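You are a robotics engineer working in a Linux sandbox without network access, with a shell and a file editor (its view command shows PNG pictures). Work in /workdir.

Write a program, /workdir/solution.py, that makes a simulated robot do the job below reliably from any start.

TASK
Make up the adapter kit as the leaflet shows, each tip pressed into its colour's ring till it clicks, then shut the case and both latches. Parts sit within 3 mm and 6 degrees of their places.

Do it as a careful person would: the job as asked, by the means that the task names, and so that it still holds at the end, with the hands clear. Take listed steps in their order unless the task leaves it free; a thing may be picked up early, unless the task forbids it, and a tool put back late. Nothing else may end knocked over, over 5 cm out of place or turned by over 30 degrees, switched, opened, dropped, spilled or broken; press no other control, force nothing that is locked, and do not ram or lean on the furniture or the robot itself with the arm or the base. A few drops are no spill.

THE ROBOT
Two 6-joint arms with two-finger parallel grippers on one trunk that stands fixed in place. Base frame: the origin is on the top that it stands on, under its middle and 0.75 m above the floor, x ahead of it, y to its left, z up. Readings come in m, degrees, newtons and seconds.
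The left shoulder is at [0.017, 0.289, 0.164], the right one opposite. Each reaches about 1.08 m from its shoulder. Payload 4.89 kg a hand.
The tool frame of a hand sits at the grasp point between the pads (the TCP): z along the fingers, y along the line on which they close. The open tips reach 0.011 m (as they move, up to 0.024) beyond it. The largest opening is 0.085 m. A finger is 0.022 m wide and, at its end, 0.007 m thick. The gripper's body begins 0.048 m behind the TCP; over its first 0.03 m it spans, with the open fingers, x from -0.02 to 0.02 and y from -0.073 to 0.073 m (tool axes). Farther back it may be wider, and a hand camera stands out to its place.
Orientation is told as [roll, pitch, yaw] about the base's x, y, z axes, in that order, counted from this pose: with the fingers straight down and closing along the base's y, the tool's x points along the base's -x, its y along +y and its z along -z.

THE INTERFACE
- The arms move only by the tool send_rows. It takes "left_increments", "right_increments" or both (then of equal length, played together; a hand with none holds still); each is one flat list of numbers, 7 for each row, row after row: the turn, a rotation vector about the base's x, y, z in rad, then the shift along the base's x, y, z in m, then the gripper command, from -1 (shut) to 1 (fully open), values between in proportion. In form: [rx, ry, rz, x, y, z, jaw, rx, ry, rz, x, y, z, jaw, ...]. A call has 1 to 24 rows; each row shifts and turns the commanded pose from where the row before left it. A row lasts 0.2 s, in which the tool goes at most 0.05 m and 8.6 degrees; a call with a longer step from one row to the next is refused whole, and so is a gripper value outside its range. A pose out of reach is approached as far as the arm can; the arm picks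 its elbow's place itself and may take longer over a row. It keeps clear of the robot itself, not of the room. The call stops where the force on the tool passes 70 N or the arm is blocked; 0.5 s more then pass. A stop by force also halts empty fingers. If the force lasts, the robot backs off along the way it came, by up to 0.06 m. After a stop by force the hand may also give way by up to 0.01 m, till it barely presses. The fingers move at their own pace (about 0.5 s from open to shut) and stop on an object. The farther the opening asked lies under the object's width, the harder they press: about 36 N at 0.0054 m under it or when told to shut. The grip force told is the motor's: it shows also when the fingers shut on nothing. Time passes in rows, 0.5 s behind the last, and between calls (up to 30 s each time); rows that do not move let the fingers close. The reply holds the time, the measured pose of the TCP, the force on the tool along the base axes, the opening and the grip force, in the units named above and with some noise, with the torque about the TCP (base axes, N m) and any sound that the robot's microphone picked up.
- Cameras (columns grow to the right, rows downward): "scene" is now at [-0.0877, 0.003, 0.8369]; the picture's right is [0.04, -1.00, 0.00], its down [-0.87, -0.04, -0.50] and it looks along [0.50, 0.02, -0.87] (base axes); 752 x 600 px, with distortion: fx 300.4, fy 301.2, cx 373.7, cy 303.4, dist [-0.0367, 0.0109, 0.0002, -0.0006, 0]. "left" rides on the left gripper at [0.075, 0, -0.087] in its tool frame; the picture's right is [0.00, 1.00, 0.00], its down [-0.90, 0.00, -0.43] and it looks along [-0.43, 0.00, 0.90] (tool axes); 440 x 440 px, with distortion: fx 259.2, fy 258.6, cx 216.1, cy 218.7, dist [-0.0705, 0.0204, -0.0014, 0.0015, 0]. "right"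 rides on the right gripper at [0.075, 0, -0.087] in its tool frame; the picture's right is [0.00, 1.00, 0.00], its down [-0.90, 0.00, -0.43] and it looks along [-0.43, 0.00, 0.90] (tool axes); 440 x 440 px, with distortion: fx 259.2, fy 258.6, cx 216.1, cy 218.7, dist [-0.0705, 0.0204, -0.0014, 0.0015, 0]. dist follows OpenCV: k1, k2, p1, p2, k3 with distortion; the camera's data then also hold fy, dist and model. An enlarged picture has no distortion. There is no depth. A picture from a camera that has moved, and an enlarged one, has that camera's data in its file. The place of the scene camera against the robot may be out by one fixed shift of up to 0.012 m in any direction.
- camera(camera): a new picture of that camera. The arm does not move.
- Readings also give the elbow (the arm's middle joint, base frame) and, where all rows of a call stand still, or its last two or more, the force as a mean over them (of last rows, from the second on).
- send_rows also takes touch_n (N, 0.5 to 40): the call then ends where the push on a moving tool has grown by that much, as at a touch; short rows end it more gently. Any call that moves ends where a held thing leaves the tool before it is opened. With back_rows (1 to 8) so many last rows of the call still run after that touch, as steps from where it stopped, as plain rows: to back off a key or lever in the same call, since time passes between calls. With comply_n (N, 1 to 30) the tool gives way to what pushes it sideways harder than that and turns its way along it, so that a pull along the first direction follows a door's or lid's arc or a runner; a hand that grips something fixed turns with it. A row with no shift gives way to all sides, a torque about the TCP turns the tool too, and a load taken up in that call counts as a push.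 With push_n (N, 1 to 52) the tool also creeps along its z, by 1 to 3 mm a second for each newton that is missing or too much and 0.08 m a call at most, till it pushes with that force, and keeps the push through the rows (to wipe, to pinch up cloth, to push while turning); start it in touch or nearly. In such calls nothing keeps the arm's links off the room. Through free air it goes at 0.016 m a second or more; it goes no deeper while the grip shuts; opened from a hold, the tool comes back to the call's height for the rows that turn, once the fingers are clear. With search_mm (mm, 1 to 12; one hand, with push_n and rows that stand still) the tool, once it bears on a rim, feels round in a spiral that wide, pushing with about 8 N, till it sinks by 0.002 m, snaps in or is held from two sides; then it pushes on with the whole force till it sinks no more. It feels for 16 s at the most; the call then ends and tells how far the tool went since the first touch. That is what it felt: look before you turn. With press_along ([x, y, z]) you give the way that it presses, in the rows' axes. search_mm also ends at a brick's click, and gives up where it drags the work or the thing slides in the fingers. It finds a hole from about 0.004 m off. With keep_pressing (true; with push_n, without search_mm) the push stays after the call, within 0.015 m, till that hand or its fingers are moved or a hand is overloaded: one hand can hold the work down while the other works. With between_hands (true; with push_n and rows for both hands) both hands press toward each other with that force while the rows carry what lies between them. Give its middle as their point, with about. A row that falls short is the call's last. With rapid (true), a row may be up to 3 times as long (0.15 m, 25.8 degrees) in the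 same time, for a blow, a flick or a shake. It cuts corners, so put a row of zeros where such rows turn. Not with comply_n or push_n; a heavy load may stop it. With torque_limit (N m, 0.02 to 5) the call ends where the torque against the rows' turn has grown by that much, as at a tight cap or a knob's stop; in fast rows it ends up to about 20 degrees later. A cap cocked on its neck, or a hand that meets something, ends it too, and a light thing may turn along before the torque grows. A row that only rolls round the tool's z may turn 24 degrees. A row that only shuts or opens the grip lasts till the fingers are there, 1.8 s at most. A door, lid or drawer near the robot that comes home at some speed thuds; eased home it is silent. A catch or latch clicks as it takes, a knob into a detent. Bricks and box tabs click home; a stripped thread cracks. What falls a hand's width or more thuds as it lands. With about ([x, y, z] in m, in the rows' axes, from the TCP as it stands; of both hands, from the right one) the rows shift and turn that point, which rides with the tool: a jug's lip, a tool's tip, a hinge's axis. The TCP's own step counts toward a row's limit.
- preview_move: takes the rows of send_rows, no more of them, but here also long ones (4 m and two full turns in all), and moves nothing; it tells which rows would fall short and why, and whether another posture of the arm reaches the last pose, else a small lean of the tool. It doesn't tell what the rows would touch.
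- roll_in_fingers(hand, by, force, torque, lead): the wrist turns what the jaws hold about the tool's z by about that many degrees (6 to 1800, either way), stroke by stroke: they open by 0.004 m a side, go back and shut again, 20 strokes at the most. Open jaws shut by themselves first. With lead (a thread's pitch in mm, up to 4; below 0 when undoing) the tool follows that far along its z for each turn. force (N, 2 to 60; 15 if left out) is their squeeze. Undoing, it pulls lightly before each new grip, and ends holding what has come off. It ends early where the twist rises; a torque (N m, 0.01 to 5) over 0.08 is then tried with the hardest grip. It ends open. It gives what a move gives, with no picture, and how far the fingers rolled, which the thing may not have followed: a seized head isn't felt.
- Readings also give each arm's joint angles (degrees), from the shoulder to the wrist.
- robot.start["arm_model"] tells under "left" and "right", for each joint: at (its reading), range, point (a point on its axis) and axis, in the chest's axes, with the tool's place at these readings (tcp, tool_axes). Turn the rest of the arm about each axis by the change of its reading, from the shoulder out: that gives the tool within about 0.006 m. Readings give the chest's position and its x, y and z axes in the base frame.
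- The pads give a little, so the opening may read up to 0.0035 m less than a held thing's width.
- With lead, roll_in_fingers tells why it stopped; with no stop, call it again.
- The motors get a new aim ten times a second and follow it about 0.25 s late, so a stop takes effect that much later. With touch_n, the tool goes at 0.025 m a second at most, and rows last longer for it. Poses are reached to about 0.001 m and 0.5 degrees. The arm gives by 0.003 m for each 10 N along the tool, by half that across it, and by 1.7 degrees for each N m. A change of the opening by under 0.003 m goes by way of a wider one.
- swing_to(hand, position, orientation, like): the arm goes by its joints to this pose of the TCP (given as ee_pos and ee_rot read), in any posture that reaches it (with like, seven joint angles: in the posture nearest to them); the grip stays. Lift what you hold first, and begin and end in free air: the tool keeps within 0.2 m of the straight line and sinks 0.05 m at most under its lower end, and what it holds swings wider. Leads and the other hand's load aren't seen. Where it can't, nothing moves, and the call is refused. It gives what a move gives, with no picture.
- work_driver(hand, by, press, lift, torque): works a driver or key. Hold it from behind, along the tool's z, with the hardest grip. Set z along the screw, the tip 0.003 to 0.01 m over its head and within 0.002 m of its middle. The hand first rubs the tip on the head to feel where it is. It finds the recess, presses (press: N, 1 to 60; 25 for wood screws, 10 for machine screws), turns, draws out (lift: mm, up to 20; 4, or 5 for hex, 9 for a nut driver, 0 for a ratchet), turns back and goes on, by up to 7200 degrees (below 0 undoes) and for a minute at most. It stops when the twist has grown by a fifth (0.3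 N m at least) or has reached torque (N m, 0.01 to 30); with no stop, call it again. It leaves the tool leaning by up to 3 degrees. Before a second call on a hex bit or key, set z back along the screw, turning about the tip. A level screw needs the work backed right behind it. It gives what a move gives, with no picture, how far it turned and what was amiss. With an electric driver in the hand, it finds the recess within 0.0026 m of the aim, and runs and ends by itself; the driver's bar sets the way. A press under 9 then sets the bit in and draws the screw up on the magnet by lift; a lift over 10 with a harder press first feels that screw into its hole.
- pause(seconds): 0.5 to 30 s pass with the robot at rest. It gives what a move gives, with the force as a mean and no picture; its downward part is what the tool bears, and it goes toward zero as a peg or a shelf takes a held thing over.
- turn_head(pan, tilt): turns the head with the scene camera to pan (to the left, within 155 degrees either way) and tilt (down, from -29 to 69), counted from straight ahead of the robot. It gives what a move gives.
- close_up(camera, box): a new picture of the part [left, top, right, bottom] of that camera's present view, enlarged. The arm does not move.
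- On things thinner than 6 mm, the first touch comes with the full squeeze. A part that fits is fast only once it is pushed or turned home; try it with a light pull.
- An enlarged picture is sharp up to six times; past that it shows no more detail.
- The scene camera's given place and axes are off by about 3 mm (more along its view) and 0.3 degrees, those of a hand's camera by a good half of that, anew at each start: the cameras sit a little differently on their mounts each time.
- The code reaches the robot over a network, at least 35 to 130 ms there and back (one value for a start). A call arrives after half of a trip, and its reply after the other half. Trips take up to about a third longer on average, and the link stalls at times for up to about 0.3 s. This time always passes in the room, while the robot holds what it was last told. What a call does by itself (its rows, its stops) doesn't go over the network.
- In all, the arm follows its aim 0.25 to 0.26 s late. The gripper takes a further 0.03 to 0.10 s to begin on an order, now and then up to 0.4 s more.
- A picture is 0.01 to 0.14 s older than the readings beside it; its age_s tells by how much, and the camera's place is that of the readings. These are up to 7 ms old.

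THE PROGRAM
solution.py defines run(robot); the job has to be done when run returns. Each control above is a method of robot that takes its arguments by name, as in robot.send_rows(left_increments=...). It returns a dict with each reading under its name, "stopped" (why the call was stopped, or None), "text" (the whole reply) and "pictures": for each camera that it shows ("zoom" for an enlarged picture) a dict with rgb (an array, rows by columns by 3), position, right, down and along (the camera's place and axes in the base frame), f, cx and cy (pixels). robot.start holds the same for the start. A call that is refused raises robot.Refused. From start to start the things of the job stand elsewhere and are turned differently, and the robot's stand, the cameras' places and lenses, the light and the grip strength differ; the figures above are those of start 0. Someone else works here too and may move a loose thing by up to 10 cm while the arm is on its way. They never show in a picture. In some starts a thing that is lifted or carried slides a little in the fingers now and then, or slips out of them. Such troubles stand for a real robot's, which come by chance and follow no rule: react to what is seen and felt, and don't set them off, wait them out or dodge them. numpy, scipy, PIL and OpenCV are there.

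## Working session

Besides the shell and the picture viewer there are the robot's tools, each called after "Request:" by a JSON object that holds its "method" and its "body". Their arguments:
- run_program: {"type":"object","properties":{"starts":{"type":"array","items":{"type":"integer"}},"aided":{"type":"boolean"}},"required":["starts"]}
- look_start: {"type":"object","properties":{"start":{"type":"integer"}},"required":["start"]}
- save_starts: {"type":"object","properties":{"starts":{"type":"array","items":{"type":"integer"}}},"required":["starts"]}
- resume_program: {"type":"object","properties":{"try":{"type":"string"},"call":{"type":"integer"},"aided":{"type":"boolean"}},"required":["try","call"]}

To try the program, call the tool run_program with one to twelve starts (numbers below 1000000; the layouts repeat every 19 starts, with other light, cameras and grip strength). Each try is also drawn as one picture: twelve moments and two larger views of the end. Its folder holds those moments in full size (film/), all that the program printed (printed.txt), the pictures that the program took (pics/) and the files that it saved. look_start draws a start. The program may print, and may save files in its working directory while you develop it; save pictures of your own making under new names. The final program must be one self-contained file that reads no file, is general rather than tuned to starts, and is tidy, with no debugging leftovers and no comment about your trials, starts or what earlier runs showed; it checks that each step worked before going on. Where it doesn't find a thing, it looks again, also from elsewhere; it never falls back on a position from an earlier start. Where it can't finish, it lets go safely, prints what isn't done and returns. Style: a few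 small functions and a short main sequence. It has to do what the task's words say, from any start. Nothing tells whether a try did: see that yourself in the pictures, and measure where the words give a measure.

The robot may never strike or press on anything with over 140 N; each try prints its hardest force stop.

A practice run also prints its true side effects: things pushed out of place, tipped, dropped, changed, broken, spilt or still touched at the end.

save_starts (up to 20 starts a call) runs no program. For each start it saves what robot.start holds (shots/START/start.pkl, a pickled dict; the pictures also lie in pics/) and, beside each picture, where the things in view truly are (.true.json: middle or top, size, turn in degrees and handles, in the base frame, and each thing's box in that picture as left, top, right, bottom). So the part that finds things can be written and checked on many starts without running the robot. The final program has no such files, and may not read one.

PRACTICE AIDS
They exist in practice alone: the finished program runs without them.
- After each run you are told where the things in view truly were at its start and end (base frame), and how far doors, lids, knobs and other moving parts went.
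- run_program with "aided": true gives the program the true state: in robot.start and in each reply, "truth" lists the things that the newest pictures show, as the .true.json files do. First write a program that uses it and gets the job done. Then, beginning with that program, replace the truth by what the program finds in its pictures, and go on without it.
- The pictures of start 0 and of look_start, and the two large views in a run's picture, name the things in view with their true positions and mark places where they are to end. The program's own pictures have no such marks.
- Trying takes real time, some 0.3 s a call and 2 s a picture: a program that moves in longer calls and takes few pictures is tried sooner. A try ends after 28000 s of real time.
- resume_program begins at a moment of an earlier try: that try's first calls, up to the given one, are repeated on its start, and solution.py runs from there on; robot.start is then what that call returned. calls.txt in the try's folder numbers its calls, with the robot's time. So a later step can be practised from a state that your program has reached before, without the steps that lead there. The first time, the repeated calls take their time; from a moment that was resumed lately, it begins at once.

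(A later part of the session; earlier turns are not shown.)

Request:
{"method": "run_program", "body": {"starts": [100,101,102,103,104,105,106,107,108,109,110,111], "aided": false}}

```text
start 100: the program ran to its end; ended at 966 s after 470 calls; force stops 0; side effects: none; picture: runs/036_start100/film.png
truly, at the start (base frame, m): kit case middle [0.354, 0.07, 0.011], turned -87.0 degrees; white power brick middle [0.35, 0.314, 0.019], turned 63.0 degrees; tied white lead middle [0.206, 0.434, 0.012], turned -85.0 degrees; black car plug middle [0.271, 0.347, 0.016], turned -92.0 degrees; slant pin mains head middle [0.311, -0.175, 0.035], turned -27.0 degrees; round pin mains head middle [0.197, -0.315, 0.032], turned -123.0 degrees; flat pin mains head middle [0.368, -0.338, 0.034], turned 52.0 degrees; three pin mains head middle [0.232, -0.419, 0.021], turned -148.0 degrees; white barrel tip middle [0.254, -0.123, 0.006], turned -73.0 degrees; yellow barrel tip middle [0.454, -0.179, 0.017], turned -166.0 degrees; orange barrel tip middle [0.215, -0.189, 0.017], turned -173.0 degrees; red barrel tip middle [0.202, -0.148, 0.017], turned -151.0 degrees; pink barrel tip middle [0.449, -0.337, 0.017], turned -7.0 degrees; purple barrel tip middle [0.345, -0.418, 0.017], turned 28.0 degrees; blue barrel tip middle [0.225, -0.116, 0.017], turned -157.0 degrees; teal barrel tip middle [0.297, -0.412, 0.017], turned 45.0 degrees
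truly, at the end (base frame, m): kit case middle [0.355, 0.069, 0.011], turned -87.0 degrees; white power brick middle [0.407, 0.139, 0.023], turned -87.0 degrees; slant pin mains head middle [0.348, 0.029, 0.027], turned -87.0 degrees; round pin mains head middle [0.34, 0.179, 0.033], turned 93.0 degrees; flat pin mains head middle [0.345, 0.079, 0.026], turned 93.0 degrees; white barrel tip middle [0.287, 0.182, 0.026], turned 69.0 degrees; yellow barrel tip middle [0.288, 0.156, 0.026], turned -89.0 degrees; orange barrel tip middle [0.29, 0.13, 0.026], turned 92.0 degrees; red barrel tip middle [0.291, 0.104, 0.026], turned 99.0 degrees; pink barrel tip middle [0.293, 0.078, 0.026], turned 6.0 degrees; purple barrel tip middle [0.294, 0.052, 0.026], turned 148.0 degrees; blue barrel tip middle [0.295, 0.026, 0.026], turned 156.0 degrees; black barrel tip middle [0.3, -0.052, 0.026], turned 157.0 degrees
the lead has moved
the UK has moved
The kit is packed, shut and latched.

start 101: the program ran to its end; ended at 841 s after 420 calls; force stops 0; side effects: none; picture: runs/036_start101/film.png
truly, at the start (base frame, m): kit case middle [0.355, 0.05, 0.011], turned -90.0 degrees; white power brick middle [0.382, 0.343, 0.019], turned -91.0 degrees; tied white lead middle [0.313, 0.342, 0.016], turned -94.0 degrees; black car plug middle [0.481, 0.277, 0.012], turned 100.0 degrees; slant pin mains head middle [0.241, -0.14, 0.035], turned 72.0 degrees; round pin mains head middle [0.464, -0.321, 0.031], turned -30.0 degrees; three pin mains head middle [0.294, -0.268, 0.037], turned -20.0 degrees; white barrel tip middle [0.195, -0.257, 0.006], turned 89.0 degrees; yellow barrel tip middle [0.214, -0.197, 0.017], turned 130.0 degrees;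 red barrel tip middle [0.222, 0.011, 0.017], turned 130.0 degrees; pink barrel tip middle [0.43, -0.456, 0.017], turned -21.0 degrees; purple barrel tip middle [0.368, -0.115, 0.006], turned 179.0 degrees; blue barrel tip middle [0.318, -0.122, 0.017], turned 45.0 degrees; teal barrel tip middle [0.294, -0.411, 0.017], turned 31.0 degrees; green barrel tip middle [0.208, 0.06, 0.017], turned -48.0 degrees; black barrel tip middle [0.211, -0.045, 0.017], turned 89.0 degrees
truly, at the end (base frame, m): kit case middle [0.355, 0.05, 0.011], turned -90.0 degrees; black car plug middle [0.346, -0.05, 0.02], turned -90.0 degrees; slant pin mains head middle [0.346, 0.012, 0.027], turned -90.0 degrees; round pin mains head middle [0.346, 0.161, 0.033], turned -90.0 degrees; flat pin mains head middle [0.346, 0.061, 0.026], turned -90.0 degrees; three pin mains head middle [0.346, 0.11, 0.029], turned -90.0 degrees; pink barrel tip middle [0.294, 0.063, 0.026], turned 17.0 degrees; purple barrel tip middle [0.294, 0.037, 0.026], turned 123.0 degrees; blue barrel tip middle [0.294, 0.011, 0.026], turned 44.0 degrees; teal barrel tip middle [0.294, -0.015, 0.026], turned 1.0 degrees
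The kit is packed, shut and latched.

start 102: the program ran to its end; ended at 1154 s after 516 calls; force stops 0; side effects: none; picture: runs/036_start102/film.png
truly, at the start (base frame, m): kit case middle [0.355, 0.05, 0.011], turned -90.0 degrees; white power brick middle [0.383, 0.342, 0.019], turned -84.0 degrees; tied white lead middle [0.315, 0.332, 0.016], turned -87.0 degrees; black car plug middle [0.463, 0.384, 0.012], turned -93.0 degrees; slant pin mains head middle [0.471, -0.345, 0.017], turned -97.0 degrees; round pin mains head middle [0.429, -0.28, 0.041], turned 138.0 degrees; three pin mains head middle [0.358, -0.313, 0.037], turned 13.0 degrees; white barrel tip middle [0.216, -0.059, 0.006], turned 96.0 degrees; yellow barrel tip middle [0.273, -0.417, 0.017], turned -9.0 degrees; orange barrel tip middle [0.424, -0.399, 0.017], turned -71.0 degrees; red barrel tip middle [0.352, -0.372, 0.017], turned 38.0 degrees; pink barrel tip middle [0.454, -0.149, 0.006], turned 88.0 degrees; purple barrel tip middle [0.392, -0.383, 0.017], turned -141.0 degrees; blue barrel tip middle [0.454, -0.197, 0.017], turned 163.0 degrees; teal barrel tip middle [0.196, -0.272, 0.006], turned 90.0 degrees; green barrel tip middle [0.225, -0.116, 0.017], turned -165.0 degrees
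truly, at the end (base frame, m): kit case middle [0.355, 0.05, 0.011], turned -90.0 degrees; white power brick middle [0.41, 0.118, 0.023], turned 90.0 degrees; black car plug middle [0.346, -0.05, 0.02], turned -90.0 degrees; slant pin mains head middle [0.345, 0.011, 0.027], turned -90.0 degrees; round pin mains head middle [0.345, 0.161, 0.033], turned -90.0 degrees; flat pin mains head middle [0.346, 0.061, 0.026], turned -90.0 degrees; red barrel tip middle [0.293, 0.089, 0.026], turned 69.0 degrees; pink barrel tip middle [0.293, 0.063, 0.026], turned -86.0 degrees; purple barrel tip middle [0.293, 0.037, 0.026], turned 35.0 degrees; blue barrel tip middle [0.293, 0.011, 0.026], turned 38.0 degrees
the fingers did not get hold of the pink
the white has slipped out of the fingers
The kit is packed, shut and latched.

start 103: the program ran to its end; ended at 928 s after 436 calls; force stops 0; side effects: none; picture: runs/036_start103/film.png
truly, at the start (base frame, m): kit case middle [0.355, 0.072, 0.011], turned -87.0 degrees; white power brick middle [0.43, 0.329, 0.019], turned -89.0 degrees; tied white lead middle [0.361, 0.325, 0.016], turned -92.0 degrees; black car plug middle [0.301, 0.334, 0.016], turned -87.0 degrees; slant pin mains head middle [0.393, -0.397, 0.019], turned 90.0 degrees; round pin mains head middle [0.458, -0.314, 0.033], turned -123.0 degrees; flat pin mains head middle [0.228, -0.243, 0.034], turned 103.0 degrees; three pin mains head middle [0.461, -0.244, 0.027], turned 80.0 degrees; white barrel tip middle [0.296, -0.431, 0.006], turned 117.0 degrees; yellow barrel tip middle [0.404, -0.468, 0.017], turned 70.0 degrees; orange barrel tip middle [0.206, -0.193, 0.017], turned 77.0 degrees; red barrel tip middle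 [0.207, -0.074, 0.017], turned -123.0 degrees; pink barrel tip middle [0.212, -0.346, 0.017], turned 30.0 degrees; purple barrel tip middle [0.294, -0.112, 0.006], turned -174.0 degrees; blue barrel tip middle [0.285, -0.392, 0.017], turned -60.0 degrees; teal barrel tip middle [0.208, -0.437, 0.017], turned -128.0 degrees
truly, at the end (base frame, m): kit case middle [0.356, 0.072, 0.011], turned -87.0 degrees; white power brick middle [0.408, 0.142, 0.023], turned 93.0 degrees; black car plug middle [0.351, -0.028, 0.02], turned -87.0 degrees; slant pin mains head middle [0.349, 0.032, 0.027], turned -87.0 degrees; round pin mains head middle [0.34, 0.182, 0.033], turned 93.0 degrees; three pin mains head middle [0.343, 0.132, 0.029], turned -88.0 degrees; purple barrel tip middle [0.295, 0.056, 0.026], turned 88.0 degrees; blue barrel tip middle [0.296, 0.03, 0.026], turned -81.0 degrees; teal barrel tip middle [0.297, 0.004, 0.026], turned 5.0 degrees; green barrel tip middle [0.299, -0.022, 0.026], turned -145.0 degrees
The kit is packed, shut and latched.

start 104: the program ran to its end; ended at 1245 s after 503 calls; force stops 0; side effects: none; picture: runs/036_start104/film.png
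truly, at the start (base frame, m): kit case middle [0.275, 0.067, 0.011], turned 165.0 degrees; white power brick middle [0.425, 0.309, 0.019], turned -88.0 degrees; tied white lead middle [0.356, 0.304, 0.016], turned -91.0 degrees; black car plug middle [0.27, 0.336, 0.016], turned 93.0 degrees; slant pin mains head middle [0.451, -0.211, 0.028], turned -69.0 degrees; round pin mains head middle [0.383, -0.178, 0.041], turned -90.0 degrees; flat pin mains head middle [0.307, -0.409, 0.018], turned 131.0 degrees; three pin mains head middle [0.395, -0.391, 0.021], turned -154.0 degrees; white barrel tip middle [0.454, -0.375, 0.006], turned 179.0 degrees; yellow barrel tip middle [0.43, -0.443, 0.017], turned -159.0 degrees; orange barrel tip middle [0.425, -0.106, 0.017], turned 118.0 degrees; red barrel tip middle [0.465, -0.054, 0.017], turned 119.0 degrees; purple barrel tip middle [0.21, -0.22, 0.017], turned -146.0 degrees; blue barrel tip middle [0.201, -0.19, 0.017], turned -77.0 degrees; teal barrel tip middle [0.205, -0.27, 0.017], turned -123.0 degrees; green barrel tip middle [0.395, -0.11, 0.006], turned 176.0 degrees
truly, at the end (base frame, m): kit case middle [0.245, 0.026, 0.011], turned 149.0 degrees; white power brick middle [0.274, -0.056, 0.023], turned 148.0 degrees; tied white lead middle [0.156, 0.016, 0.02], turned 148.0 degrees; black car plug middle [0.164, 0.087, 0.02], turned 149.0 degrees; slant pin mains head middle [0.216, 0.055, 0.027], turned 148.0 degrees; round pin mains head middle [0.344, -0.024, 0.033], turned 148.0 degrees; flat pin mains head middle [0.259, 0.028, 0.026], turned 148.0 degrees; three pin mains head middle [0.302, 0.003, 0.029], turned 148.0 degrees; white barrel tip middle [0.376, 0.018, 0.026], turned 111.0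 degrees; yellow barrel tip middle [0.354, 0.031, 0.026], turned -167.0 degrees; orange barrel tip middle [0.332, 0.045, 0.026], turned 84.0 degrees; red barrel tip middle [0.31, 0.058, 0.026], turned 88.0 degrees; pink barrel tip middle [0.288, 0.072, 0.026], turned -101.0 degrees; purple barrel tip middle [0.266, 0.085, 0.026], turned -176.0 degrees; blue barrel tip middle [0.243, 0.099, 0.026], turned 146.0 degrees; teal barrel tip middle [0.221, 0.113, 0.026], turned 145.0 degrees
something is in the fingers' way
something is in the fingers' way
something is in the fingers' way
the lid does not shut
Not done: lid, first latch, second latch

start 105: the program ran to its end; ended at 777 s after 393 calls; force stops 0; side effects: none; picture: runs/036_start105/film.png
truly, at the start (base frame, m): kit case middle [0.307, 0.114, 0.011], turned -88.0 degrees; white power brick middle [0.346, 0.375, 0.019], turned -89.0 degrees; tied white lead middle [0.277, 0.371, 0.016], turned -92.0 degrees; black car plug middle [0.431, 0.33, 0.012], turned 98.0 degrees; slant pin mains head middle [0.316, -0.283, 0.035], turned -22.0 degrees; round pin mains head middle [0.147, -0.134, 0.03], turned 73.0 degrees; flat pin mains head middle [0.221, -0.233, 0.034], turned -166.0 degrees; white barrel tip middle [0.315, -0.384, 0.006], turned -165.0 degrees; orange barrel tip middle [0.408, -0.216, 0.017], turned -11.0 degrees; red barrel tip middle [0.387, -0.066, 0.017], turned 64.0 degrees; pink barrel tip middle [0.376, -0.353, 0.017], turned 166.0 degrees; purple barrel tip middle [0.16, -0.231, 0.017], turned -113.0 degrees; blue barrel tip middle [0.161, 0.032, 0.017], turned 42.0 degrees; teal barrel tip middle [0.316, -0.347, 0.017], turned 29.0 degrees; green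 barrel tip middle [0.175, -0.031, 0.017], turned -39.0 degrees; black barrel tip middle [0.171, 0.081, 0.017], turned 146.0 degrees
truly, at the end (base frame, m): kit case middle [0.307, 0.114, 0.011], turned -87.0 degrees; slant pin mains head middle [0.299, 0.074, 0.027], turned -87.0 degrees; flat pin mains head middle [0.297, 0.124, 0.026], turned 93.0 degrees; orange barrel tip middle [0.242, 0.176, 0.026], turned 65.0 degrees; red barrel tip middle [0.243, 0.15, 0.027], turned 98.0 degrees; pink barrel tip middle [0.245, 0.124, 0.027], turned -180.0 degrees; purple barrel tip middle [0.246, 0.098, 0.026], turned -13.0 degrees; blue barrel tip middle [0.247, 0.072, 0.026], turned 132.0 degrees; teal barrel tip middle [0.248, 0.046, 0.026], turned 11.0 degrees
The kit is packed, shut and latched.

start 106: the program ran to its end; ended at 954 s after 443 calls; force stops 0; side effects: none; picture: runs/036_start106/film.png
truly, at the start (base frame, m): kit case middle [0.323, 0.059, 0.011], turned -96.0 degrees; white power brick middle [0.39, 0.334, 0.019], turned -106.0 degrees; tied white lead middle [0.323, 0.35, 0.016], turned -109.0 degrees; black car plug middle [0.245, 0.333, 0.016], turned 171.0 degrees; slant pin mains head middle [0.327, -0.268, 0.035], turned -111.0 degrees; round pin mains head middle [0.416, -0.181, 0.041], turned -139.0 degrees; flat pin mains head middle [0.377, -0.331, 0.034], turned -175.0 degrees; three pin mains head middle [0.244, -0.261, 0.037], turned -142.0 degrees; white barrel tip middle [0.215, -0.211, 0.006], turned 174.0 degrees; yellow barrel tip middle [0.444, -0.389, 0.017], turned 28.0 degrees; orange barrel tip middle [0.295, -0.119, 0.017], turned 78.0 degrees; red barrel tip middle [0.26,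 -0.383, 0.017], turned -87.0 degrees; pink barrel tip middle [0.225, -0.122, 0.017], turned 165.0 degrees; purple barrel tip middle [0.354, -0.402, 0.017], turned -46.0 degrees; blue barrel tip middle [0.451, -0.327, 0.006], turned 73.0 degrees; green barrel tip middle [0.347, -0.11, 0.006], turned 7.0 degrees
truly, at the end (base frame, m): kit case middle [0.323, 0.059, 0.011], turned -96.0 degrees; white power brick middle [0.386, 0.121, 0.023], turned 84.0 degrees; slant pin mains head middle [0.309, 0.022, 0.027], turned -97.0 degrees; round pin mains head middle [0.325, 0.171, 0.033], turned 84.0 degrees; flat pin mains head middle [0.315, 0.071, 0.026], turned -96.0 degrees; red barrel tip middle [0.266, 0.105, 0.026], turned 90.0 degrees; pink barrel tip middle [0.263, 0.079, 0.026], turned -134.0 degrees; purple barrel tip middle [0.261, 0.053, 0.026], turned 67.0 degrees; blue barrel tip middle [0.258, 0.028, 0.026], turned 49.0 degrees; black barrel tip middle [0.249, -0.05, 0.026], turned -61.0 degrees
The kit is packed, shut and latched.

start 107: the program ran to its end; ended at 992 s after 460 calls; force stops 0; side effects: none; picture: runs/036_start107/film.png
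truly, at the start (base frame, m): kit case middle [0.309, 0.117, 0.011], turned -91.0 degrees; white power brick middle [0.329, 0.402, 0.019], turned -82.0 degrees; tied white lead middle [0.261, 0.39, 0.016], turned -85.0 degrees; black car plug middle [0.181, 0.366, 0.016], turned 103.0 degrees; slant pin mains head middle [0.237, -0.063, 0.019], turned -2.0 degrees; round pin mains head middle [0.408, -0.229, 0.033], turned -133.0 degrees; flat pin mains head middle [0.202, -0.161, 0.034], turned -118.0 degrees; three pin mains head middle [0.265, -0.341, 0.029], turned 51.0 degrees; white barrel tip middle [0.397, -0.396, 0.006], turned 20.0 degrees; yellow barrel tip middle [0.304, -0.071, 0.017], turned -105.0 degrees; orange barrel tip middle [0.178, 0.148, 0.017], turned 78.0 degrees; pink barrel tip middle [0.389, -0.331, 0.017], turned 77.0 degrees; purple barrel tip middle [0.156, -0.141, 0.017], turned -31.0 degrees; blue barrel tip middle [0.154, -0.195, 0.017], turned -12.0 degrees; teal barrel tip middle [0.157, -0.261, 0.017], turned 127.0 degrees; green barrel tip middle [0.355, -0.326, 0.017], turned 73.0 degrees
truly, at the end (base frame, m): kit case middle [0.309, 0.116, 0.011], turned -91.0 degrees; slant pin mains head middle [0.299, 0.078, 0.027], turned -90.0 degrees; round pin mains head middle [0.3, 0.228, 0.033], turned 89.0 degrees; flat pin mains head middle [0.3, 0.127, 0.026], turned -91.0 degrees; pink barrel tip middle [0.248, 0.13, 0.026], turned 123.0 degrees; purple barrel tip middle [0.247, 0.104, 0.026], turned -32.0 degrees; blue barrel tip middle [0.247, 0.078, 0.026], turned 60.0 degrees; teal barrel tip middle [0.247, 0.052, 0.026], turned -126.0 degrees
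The kit is packed, shut and latched.

start 108: the program ran to its end; ended at 958 s after 445 calls; force stops 0; side effects: none; picture: runs/036_start108/film.png
truly, at the start (base frame, m): kit case middle [0.284, 0.104, 0.011], turned -87.0 degrees; white power brick middle [0.333, 0.376, 0.019], turned -86.0 degrees; tied white lead middle [0.218, 0.405, 0.016], turned 65.0 degrees; black car plug middle [0.419, 0.306, 0.012], turned 60.0 degrees; slant pin mains head middle [0.326, -0.297, 0.035], turned -149.0 degrees; round pin mains head middle [0.406, -0.102, 0.033], turned 31.0 degrees; flat pin mains head middle [0.248, -0.231, 0.034], turned -107.0 degrees; three pin mains head middle [0.271, -0.122, 0.037], turned -175.0 degrees; white barrel tip middle [0.193, -0.343, 0.006], turned -177.0 degrees; yellow barrel tip middle [0.152, -0.201, 0.017], turned -131.0 degrees; red barrel tip middle [0.403, -0.247, 0.017], turned 87.0 degrees; pink barrel tip middle [0.203, -0.372, 0.017], turned -117.0 degrees; purple barrel tip middle [0.409, -0.324, 0.017], turned 178.0 degrees; blue barrel tip middle [0.153, -0.082, 0.017], turned -161.0 degrees; teal barrel tip middle [0.355, -0.384, 0.017], turned 18.0 degrees; green barrel tip middle [0.412, -0.157, 0.017], turned 42.0 degrees
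truly, at the end (base frame, m): kit case middle [0.283, 0.104, 0.011], turned -87.0 degrees; slant pin mains head middle [0.275, 0.064, 0.027], turned -87.0 degrees; round pin mains head middle [0.269, 0.215, 0.033], turned -87.0 degrees; flat pin mains head middle [0.274, 0.115, 0.026], turned -87.0 degrees; three pin mains head middle [0.271, 0.165, 0.029], turned -87.0 degrees; red barrel tip middle [0.22, 0.14, 0.026], turned -162.0 degrees; pink barrel tip middle [0.221, 0.114, 0.026], turned 23.0 degrees; purple barrel tip middle [0.223, 0.088, 0.026], turned -76.0 degrees; blue barrel tip middle [0.224, 0.062, 0.026], turned -71.0 degrees; green barrel tip middle [0.227, 0.01, 0.026], turned 155.0 degrees
The kit is packed, shut and latched.

start 109: the program ran to its end; ended at 892 s after 440 calls; force stops 0; side effects: none; picture: runs/036_start109/film.png
truly, at the start (base frame, m): kit case middle [0.305, 0.1, 0.011], turned -90.0 degrees; white power brick middle [0.358, 0.403, 0.019], turned -89.0 degrees; tied white lead middle [0.289, 0.4, 0.016], turned -92.0 degrees; black car plug middle [0.206, 0.283, 0.012], turned -11.0 degrees; slant pin mains head middle [0.256, -0.108, 0.035], turned -131.0 degrees; flat pin mains head middle [0.332, -0.304, 0.034], turned -75.0 degrees; three pin mains head middle [0.409, -0.219, 0.027], turned 178.0 degrees; white barrel tip middle [0.264, -0.331, 0.006], turned -43.0 degrees; yellow barrel tip middle [0.195, -0.07, 0.017], turned -114.0 degrees; orange barrel tip middle [0.158, -0.254, 0.017], turned 170.0 degrees; purple barrel tip middle [0.394, -0.302, 0.017], turned 37.0 degrees; blue barrel tip middle [0.205, -0.12, 0.023], turned -90.0 degrees; teal barrel tip middle [0.154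, -0.058, 0.017], turned 100.0 degrees; green barrel tip middle [0.158, -0.021, 0.017], turned 154.0 degrees; black barrel tip middle [0.307, -0.361, 0.017], turned 15.0 degrees; kit case lid middle [0.471, 0.1, 0.109], turned to 108.0 degrees (shut 0.0, open 108.0)
truly, at the end (base frame, m): kit case middle [0.301, 0.104, 0.011], turned -91.0 degrees; slant pin mains head middle [0.291, 0.066, 0.027], turned -91.0 degrees; flat pin mains head middle [0.291, 0.115, 0.026], turned -91.0 degrees; three pin mains head middle [0.293, 0.165, 0.029], turned -91.0 degrees; red barrel tip middle [0.24, 0.144, 0.026], turned 60.0 degrees; pink barrel tip middle [0.24, 0.118, 0.026], turned 137.0 degrees; purple barrel tip middle [0.239, 0.092, 0.026], turned 127.0 degrees; blue barrel tip middle [0.239, 0.066, 0.026], turned -97.0 degrees
truly, parts that move: kit case lid turns from 0 (shut) to 108 (open) degrees: 108 at the start, 108 to 108 on the way, 108 at the end; right orange latch turns from 0 (shut) to 80 (open) degrees: 80 at the start, 80 to 80 on the way, 80 at the end; left orange latch turns from 0 (shut) to 80 (open) degrees: 80 at the start, 80 to 80 on the way, 80 at the end
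The kit is packed, shut and latched.

start 110: the program ran to its end; ended at 928 s after 418 calls; force stops 0; side effects: none; picture: runs/036_start110/film.png
truly, at the start (base frame, m): kit case middle [0.305, 0.1, 0.011], turned -90.0 degrees; white power brick middle [0.355, 0.402, 0.019], turned -104.0 degrees; tied white lead middle [0.272, 0.397, 0.016], turned 76.0 degrees; slant pin mains head middle [0.164, -0.046, 0.019], turned -17.0 degrees; round pin mains head middle [0.247, -0.222, 0.041], turned -106.0 degrees; flat pin mains head middle [0.324, -0.119, 0.034], turned -162.0 degrees; three pin mains head middle [0.251, -0.37, 0.021], turned 31.0 degrees; white barrel tip middle [0.205, -0.162, 0.023], turned -90.0 degrees; yellow barrel tip middle [0.385, -0.074, 0.017], turned 170.0 degrees; orange barrel tip middle [0.158, -0.196, 0.017], turned -18.0 degrees; red barrel tip middle [0.152, -0.141, 0.017], turned 65.0 degrees; pink barrel tip middle [0.155, 0.045, 0.017], turned -144.0 degrees; teal barrel tip middle [0.24, -0.066, 0.017], turned -97.0 degrees; green barrel tip middle [0.355, -0.349, 0.017], turned -41.0 degrees; black barrel tip middle [0.41, -0.196, 0.006], turned 86.0 degrees; gashed adapter box lid middle [0.586, 0.149, 0.048], turned to -0.0 degrees (shut 0.0, open 170.0)
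truly, at the end (base frame, m): kit case middle [0.304, 0.1, 0.011], turned -90.0 degrees; slant pin mains head middle [0.294, 0.062, 0.027], turned -89.0 degrees; flat pin mains head middle [0.294, 0.112, 0.026], turned 91.0 degrees; three pin mains head middle [0.293, 0.162, 0.029], turned -90.0 degrees; red barrel tip middle [0.242, 0.139, 0.026], turned 124.0 degrees; pink barrel tip middle [0.242, 0.113, 0.026], turned -142.0 degrees; purple barrel tip middle [0.242, 0.087, 0.026], turned 145.0 degrees; blue barrel tip middle [0.243, 0.061, 0.026], turned 33.0 degrees; teal barrel tip middle [0.243, 0.035, 0.026], turned -97.0 degrees
truly, parts that move: gashed adapter box lid turns from 0 (shut) to 170 (open) degrees: -0 at the start, -0 to -0 on the way, -0 at the end; right orange latch turns from 0 (shut) to 80 (open) degrees: 80 at the start, 80 to 80 on the way, 80 at the end; left orange latch turns from 0 (shut) to 80 (open) degrees: 80 at the start, 80 to 80 on the way, 80 at the end; kit case lid turns from 0 (shut) to 108 (open) degrees: 108 at the start, 108 to 108 on the way, 108 at the end
The kit is packed, shut and latched.

start 111: the program ran to its end; ended at 1092 s after 545 calls; force stops 0; side effects: none; picture: runs/036_start111/film.png
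truly, at the start (base frame, m): kit case middle [0.305, 0.1, 0.011], turned -90.0 degrees; white power brick middle [0.423, 0.433, 0.015], turned -92.0 degrees; tied white lead middle [0.266, 0.386, 0.016], turned -95.0 degrees; black car plug middle [0.207, 0.398, 0.016], turned -90.0 degrees; slant pin mains head middle [0.408, -0.193, 0.019], turned -88.0 degrees; round pin mains head middle [0.297, -0.296, 0.041], turned -94.0 degrees; three pin mains head middle [0.266, -0.13, 0.037], turned -80.0 degrees; white barrel tip middle [0.151, -0.257, 0.006], turned -83.0 degrees; yellow barrel tip middle [0.323, -0.407, 0.017], turned -106.0 degrees; orange barrel tip middle [0.409, -0.123, 0.017], turned -163.0 degrees; red barrel tip middle [0.156, -0.188, 0.017], turned 17.0 degrees; pink barrel tip middle [0.22, -0.068, 0.006], turned -4.0 degrees; purple barrel tip middle [0.375, -0.339, 0.017], turned -170.0 degrees; blue barrel tip middle [0.35, -0.074, 0.017], turned 140.0 degrees; teal barrel tip middle [0.252, -0.41, 0.017], turned -121.0 degrees; green barrel tip middle [0.306, -0.358, 0.017], turned -77.0 degrees
truly, at the end (base frame, m): kit case middle [0.305, 0.1, 0.011], turned -90.0 degrees; slant pin mains head middle [0.296, 0.061, 0.027], turned -89.0 degrees; orange barrel tip middle [0.243, 0.165, 0.026], turned -30.0 degrees; red barrel tip middle [0.243, 0.139, 0.026], turned 101.0 degrees; pink barrel tip middle [0.243, 0.113, 0.026], turned -107.0 degrees; purple barrel tip middle [0.243, 0.087, 0.026], turned -62.0 degrees; blue barrel tip middle [0.243, 0.061, 0.026], turned 141.0 degrees; teal barrel tip middle [0.243, 0.035, 0.026], turned 120.0 degrees
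the brick has moved
the car plug has slipped out of the fingers
The kit is packed, shut and latched.
```

View /workdir/runs/036_start109/film.png

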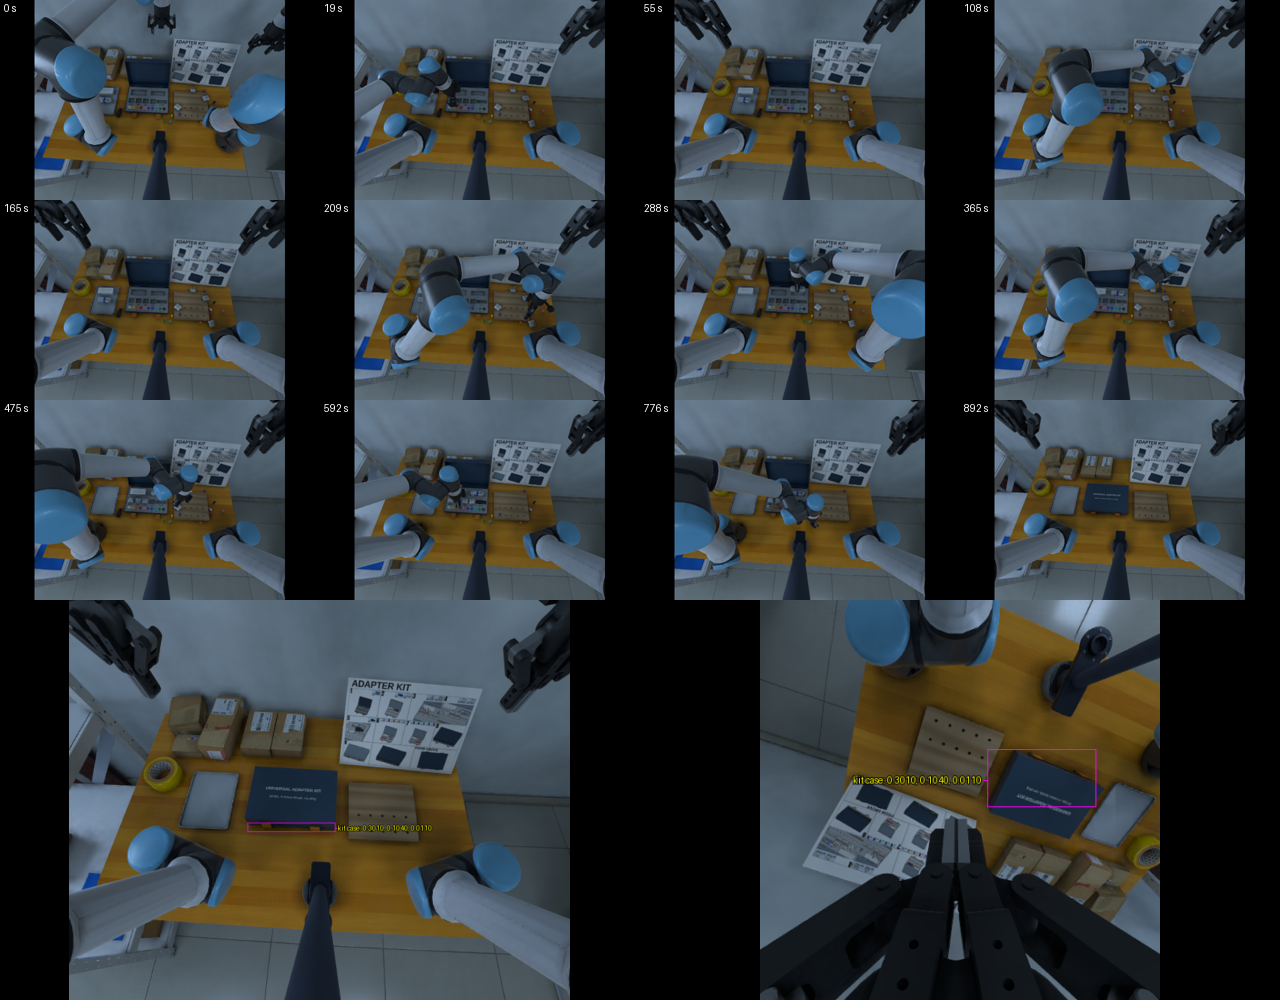

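View /workdir/runs/036_start104/film.png

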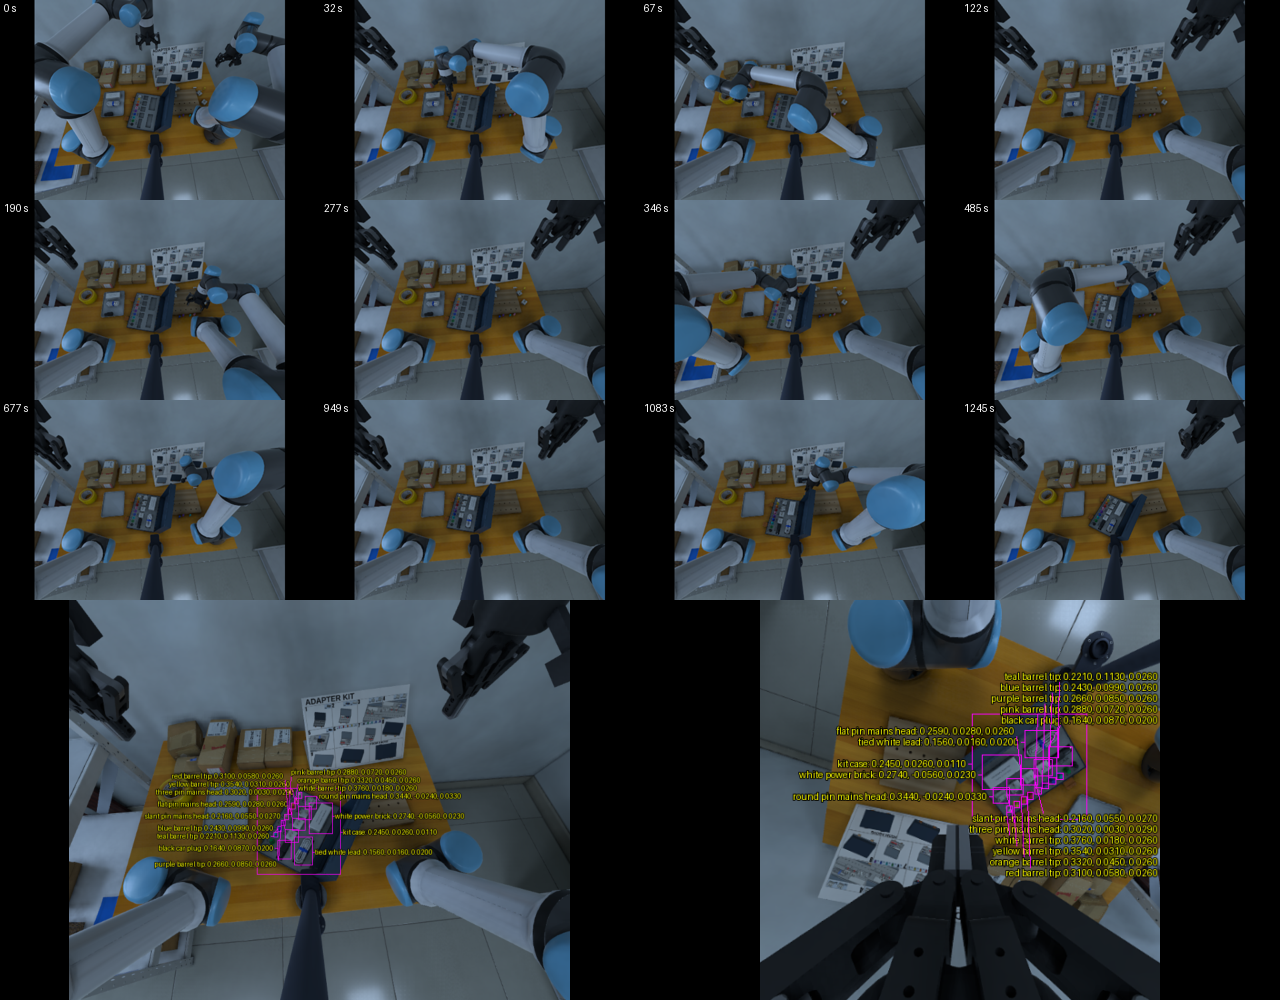

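```bash
cd /workdir/runs/036_start109; ls; ls film pics | head -60; tail -20 calls.txt; cat printed.txt
```

```text
calls.txt
film
film.png
pics
printed.txt
solution.py
film:
00_0s.png
01_19s.png
02_55s.png
03_108s.png
04_165s.png
05_209s.png
06_288s.png
07_365s.png
08_475s.png
09_592s.png
10_776s.png
11_892s.png

pics:
000_left.json
000_left.png
000_right.json
000_right.png
000_scene.json
000_scene.png
001_left.json
001_left.png
002_right.json
002_right.png
003_scene.json
003_scene.png
007_zoom.json
007_zoom.png
008_zoom.json
008_zoom.png
009_zoom.json
009_zoom.png
010_zoom.json
010_zoom.png
011_zoom.json
011_zoom.png
012_zoom.json
012_zoom.png
015_zoom.json
015_zoom.png
017_zoom.json
017_zoom.png
020_zoom.json
020_zoom.png
024_zoom.json
024_zoom.png
026_zoom.json
026_zoom.png
029_zoom.json
029_zoom.png
031_zoom.json
031_zoom.png
034_zoom.json
034_zoom.png
036_zoom.json
036_zoom.png
039_zoom.json
039_zoom.png
044_zoom.json
421 852.4 s send_rows
422 855.6 s send_rows
423 856.9 s send_rows
424 860.6 s send_rows
425 865.4 s send_rows
426 866.2 s send_rows
427 869.0 s send_rows
428 872.2 s send_rows
429 872.9 s send_rows
430 873.7 s send_rows
431 875.0 s send_rows
432 877.3 s send_rows
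433 878.1 s send_rows
434 880.8 s send_rows
435 884.0 s send_rows
436 884.8 s send_rows
437 885.5 s send_rows
438 886.7 s send_rows
439 891.5 s send_rows
440 891.5 s camera
The kit is packed, shut and latched.
```

```bash
cd /workdir/runs/036_start104; ls film; ls pics | grep png | tail -30 | tr '\n' ' '; tail -75 calls.txt | tr '\n' ';'
```

```text
00_0s.png
01_32s.png
02_67s.png
03_122s.png
04_190s.png
05_277s.png
06_346s.png
07_485s.png
08_677s.png
09_949s.png
10_1083s.png
11_1245s.png
482_zoom.png 483_zoom.png 485_zoom.png 488_zoom.png 490_zoom.png 492_zoom.png 494_zoom.png 505_zoom.png 507_zoom.png 509_zoom.png 516_zoom.png 522_zoom.png 528_zoom.png 529_zoom.png 530_zoom.png 531_zoom.png 532_zoom.png 533_zoom.png 539_zoom.png 540_zoom.png 541_zoom.png 542_zoom.png 543_zoom.png 544_zoom.png 550_zoom.png 551_zoom.png 552_zoom.png 553_zoom.png 554_zoom.png 555_zoom.png 429 1126.9 s close_up;430 1127.0 s close_up;431 1127.1 s close_up;432 1127.1 s close_up;433 1127.2 s close_up;434 1134.8 s send_rows;435 1134.9 s close_up;436 1140.6 s send_rows;437 1140.7 s close_up;438 1144.1 s send_rows;439 1144.2 s close_up;440 1149.1 s send_rows;441 1149.1 s close_up;442 1158.2 s send_rows;443 1158.3 s close_up;444 1159.1 s send_rows;445 1161.9 s send_rows;446 1162.9 s send_rows;447 1164.2 s send_rows;448 1168.1 s send_rows;449 1168.9 s send_rows;450 1172.3 s send_rows;451 1173.3 s send_rows;452 1174.7 s send_rows;453 1175.6 s send_rows;454 1175.6 s close_up;455 1179.5 s send_rows;456 1179.6 s close_up;457 1185.0 s send_rows;458 1185.1 s close_up;459 1186.0 s send_rows;460 1188.7 s send_rows;461 1189.7 s send_rows;462 1191.1 s send_rows;463 1196.9 s send_rows;464 1199.1 s send_rows;465 1199.2 s close_up;466 1200.1 s send_rows;467 1203.8 s send_rows;468 1205.2 s send_rows;469 1206.6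 s send_rows;470 1206.7 s close_up;471 1211.0 s send_rows;472 1211.8 s send_rows;473 1213.8 s send_rows;474 1215.0 s send_rows;475 1217.3 s send_rows;476 1217.4 s close_up;477 1217.5 s close_up;478 1217.5 s close_up;479 1217.6 s close_up;480 1217.7 s close_up;481 1217.8 s close_up;482 1224.3 s send_rows;483 1225.1 s send_rows;484 1227.0 s send_rows;485 1228.4 s send_rows;486 1230.7 s send_rows;487 1230.8 s close_up;488 1230.9 s close_up;489 1230.9 s close_up;490 1231.0 s close_up;491 1231.1 s close_up;492 1231.2 s close_up;493 1237.7 s send_rows;494 1238.5 s send_rows;495 1240.4 s send_rows;496 1241.8 s send_rows;497 1244.2 s send_rows;498 1244.2 s close_up;499 1244.3 s close_up;500 1244.4 s close_up;501 1244.5 s close_up;502 1244.5 s close_up;503 1244.6 s close_up;# notes (mm unless said)
```

```bash
cd /workdir/dev; ls; ls src; wc -l src/*; cat build.sh; ls tails 2>/dev/null
```

```text
ba.py
ba2.py
ba3.py
blocked.py
build.sh
cal.pkl
cal7.npy
calls.py
common.py
diag.py
ed.py
evalcal.py
evalflow.py
evalhand.py
evalhand2.py
evalmix.py
evalplan.py
evalrec.py
evalrecs.py
final_truth.py
gethand.py
getrec.py
getworld.py
kit.py
lens.py
lib0.py
mcdrop.py
mem.py
misses.py
misses2.py
misses3.py
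misses4.py
mkcal.py
mkcalm.py
mkworlds.py
mock.py
near.py
ov.py
ovt.py
rec.pkl
replay.py
sheet.py
sheet2.py
showrec.py
src
src_0830
src_1300
src_1730
src_1755
t1.py
t2.py
t3.py
tails
tapepics.py
texts.py
top.py
tune.py
10_geometry.py
20_kit.py
30_vision.py
32_fit.py
34_find.py
36_survey.py
40_motion.py
50_world.py
60_plan.py
70_steps.py
  238 src/10_geometry.py
  133 src/20_kit.py
   82 src/30_vision.py
   85 src/32_fit.py
  269 src/34_find.py
  106 src/36_survey.py
  191 src/40_motion.py
  227 src/50_world.py
  230 src/60_plan.py
  318 src/70_steps.py
 1879 total
#!/bin/bash
cd /workdir; cat dev/src/*.py > dev/kit.py; cp dev/kit.py solution.py
for t in "$@"; do cat dev/tails/$t.py >> solution.py; done
python3 -m py_compile solution.py
calm.py
collect.py
dbg.py
drop.py
extra.py
full.py
probe.py
selfcol.py
selfcol2.py
survey.py
t.py
touch.py
```

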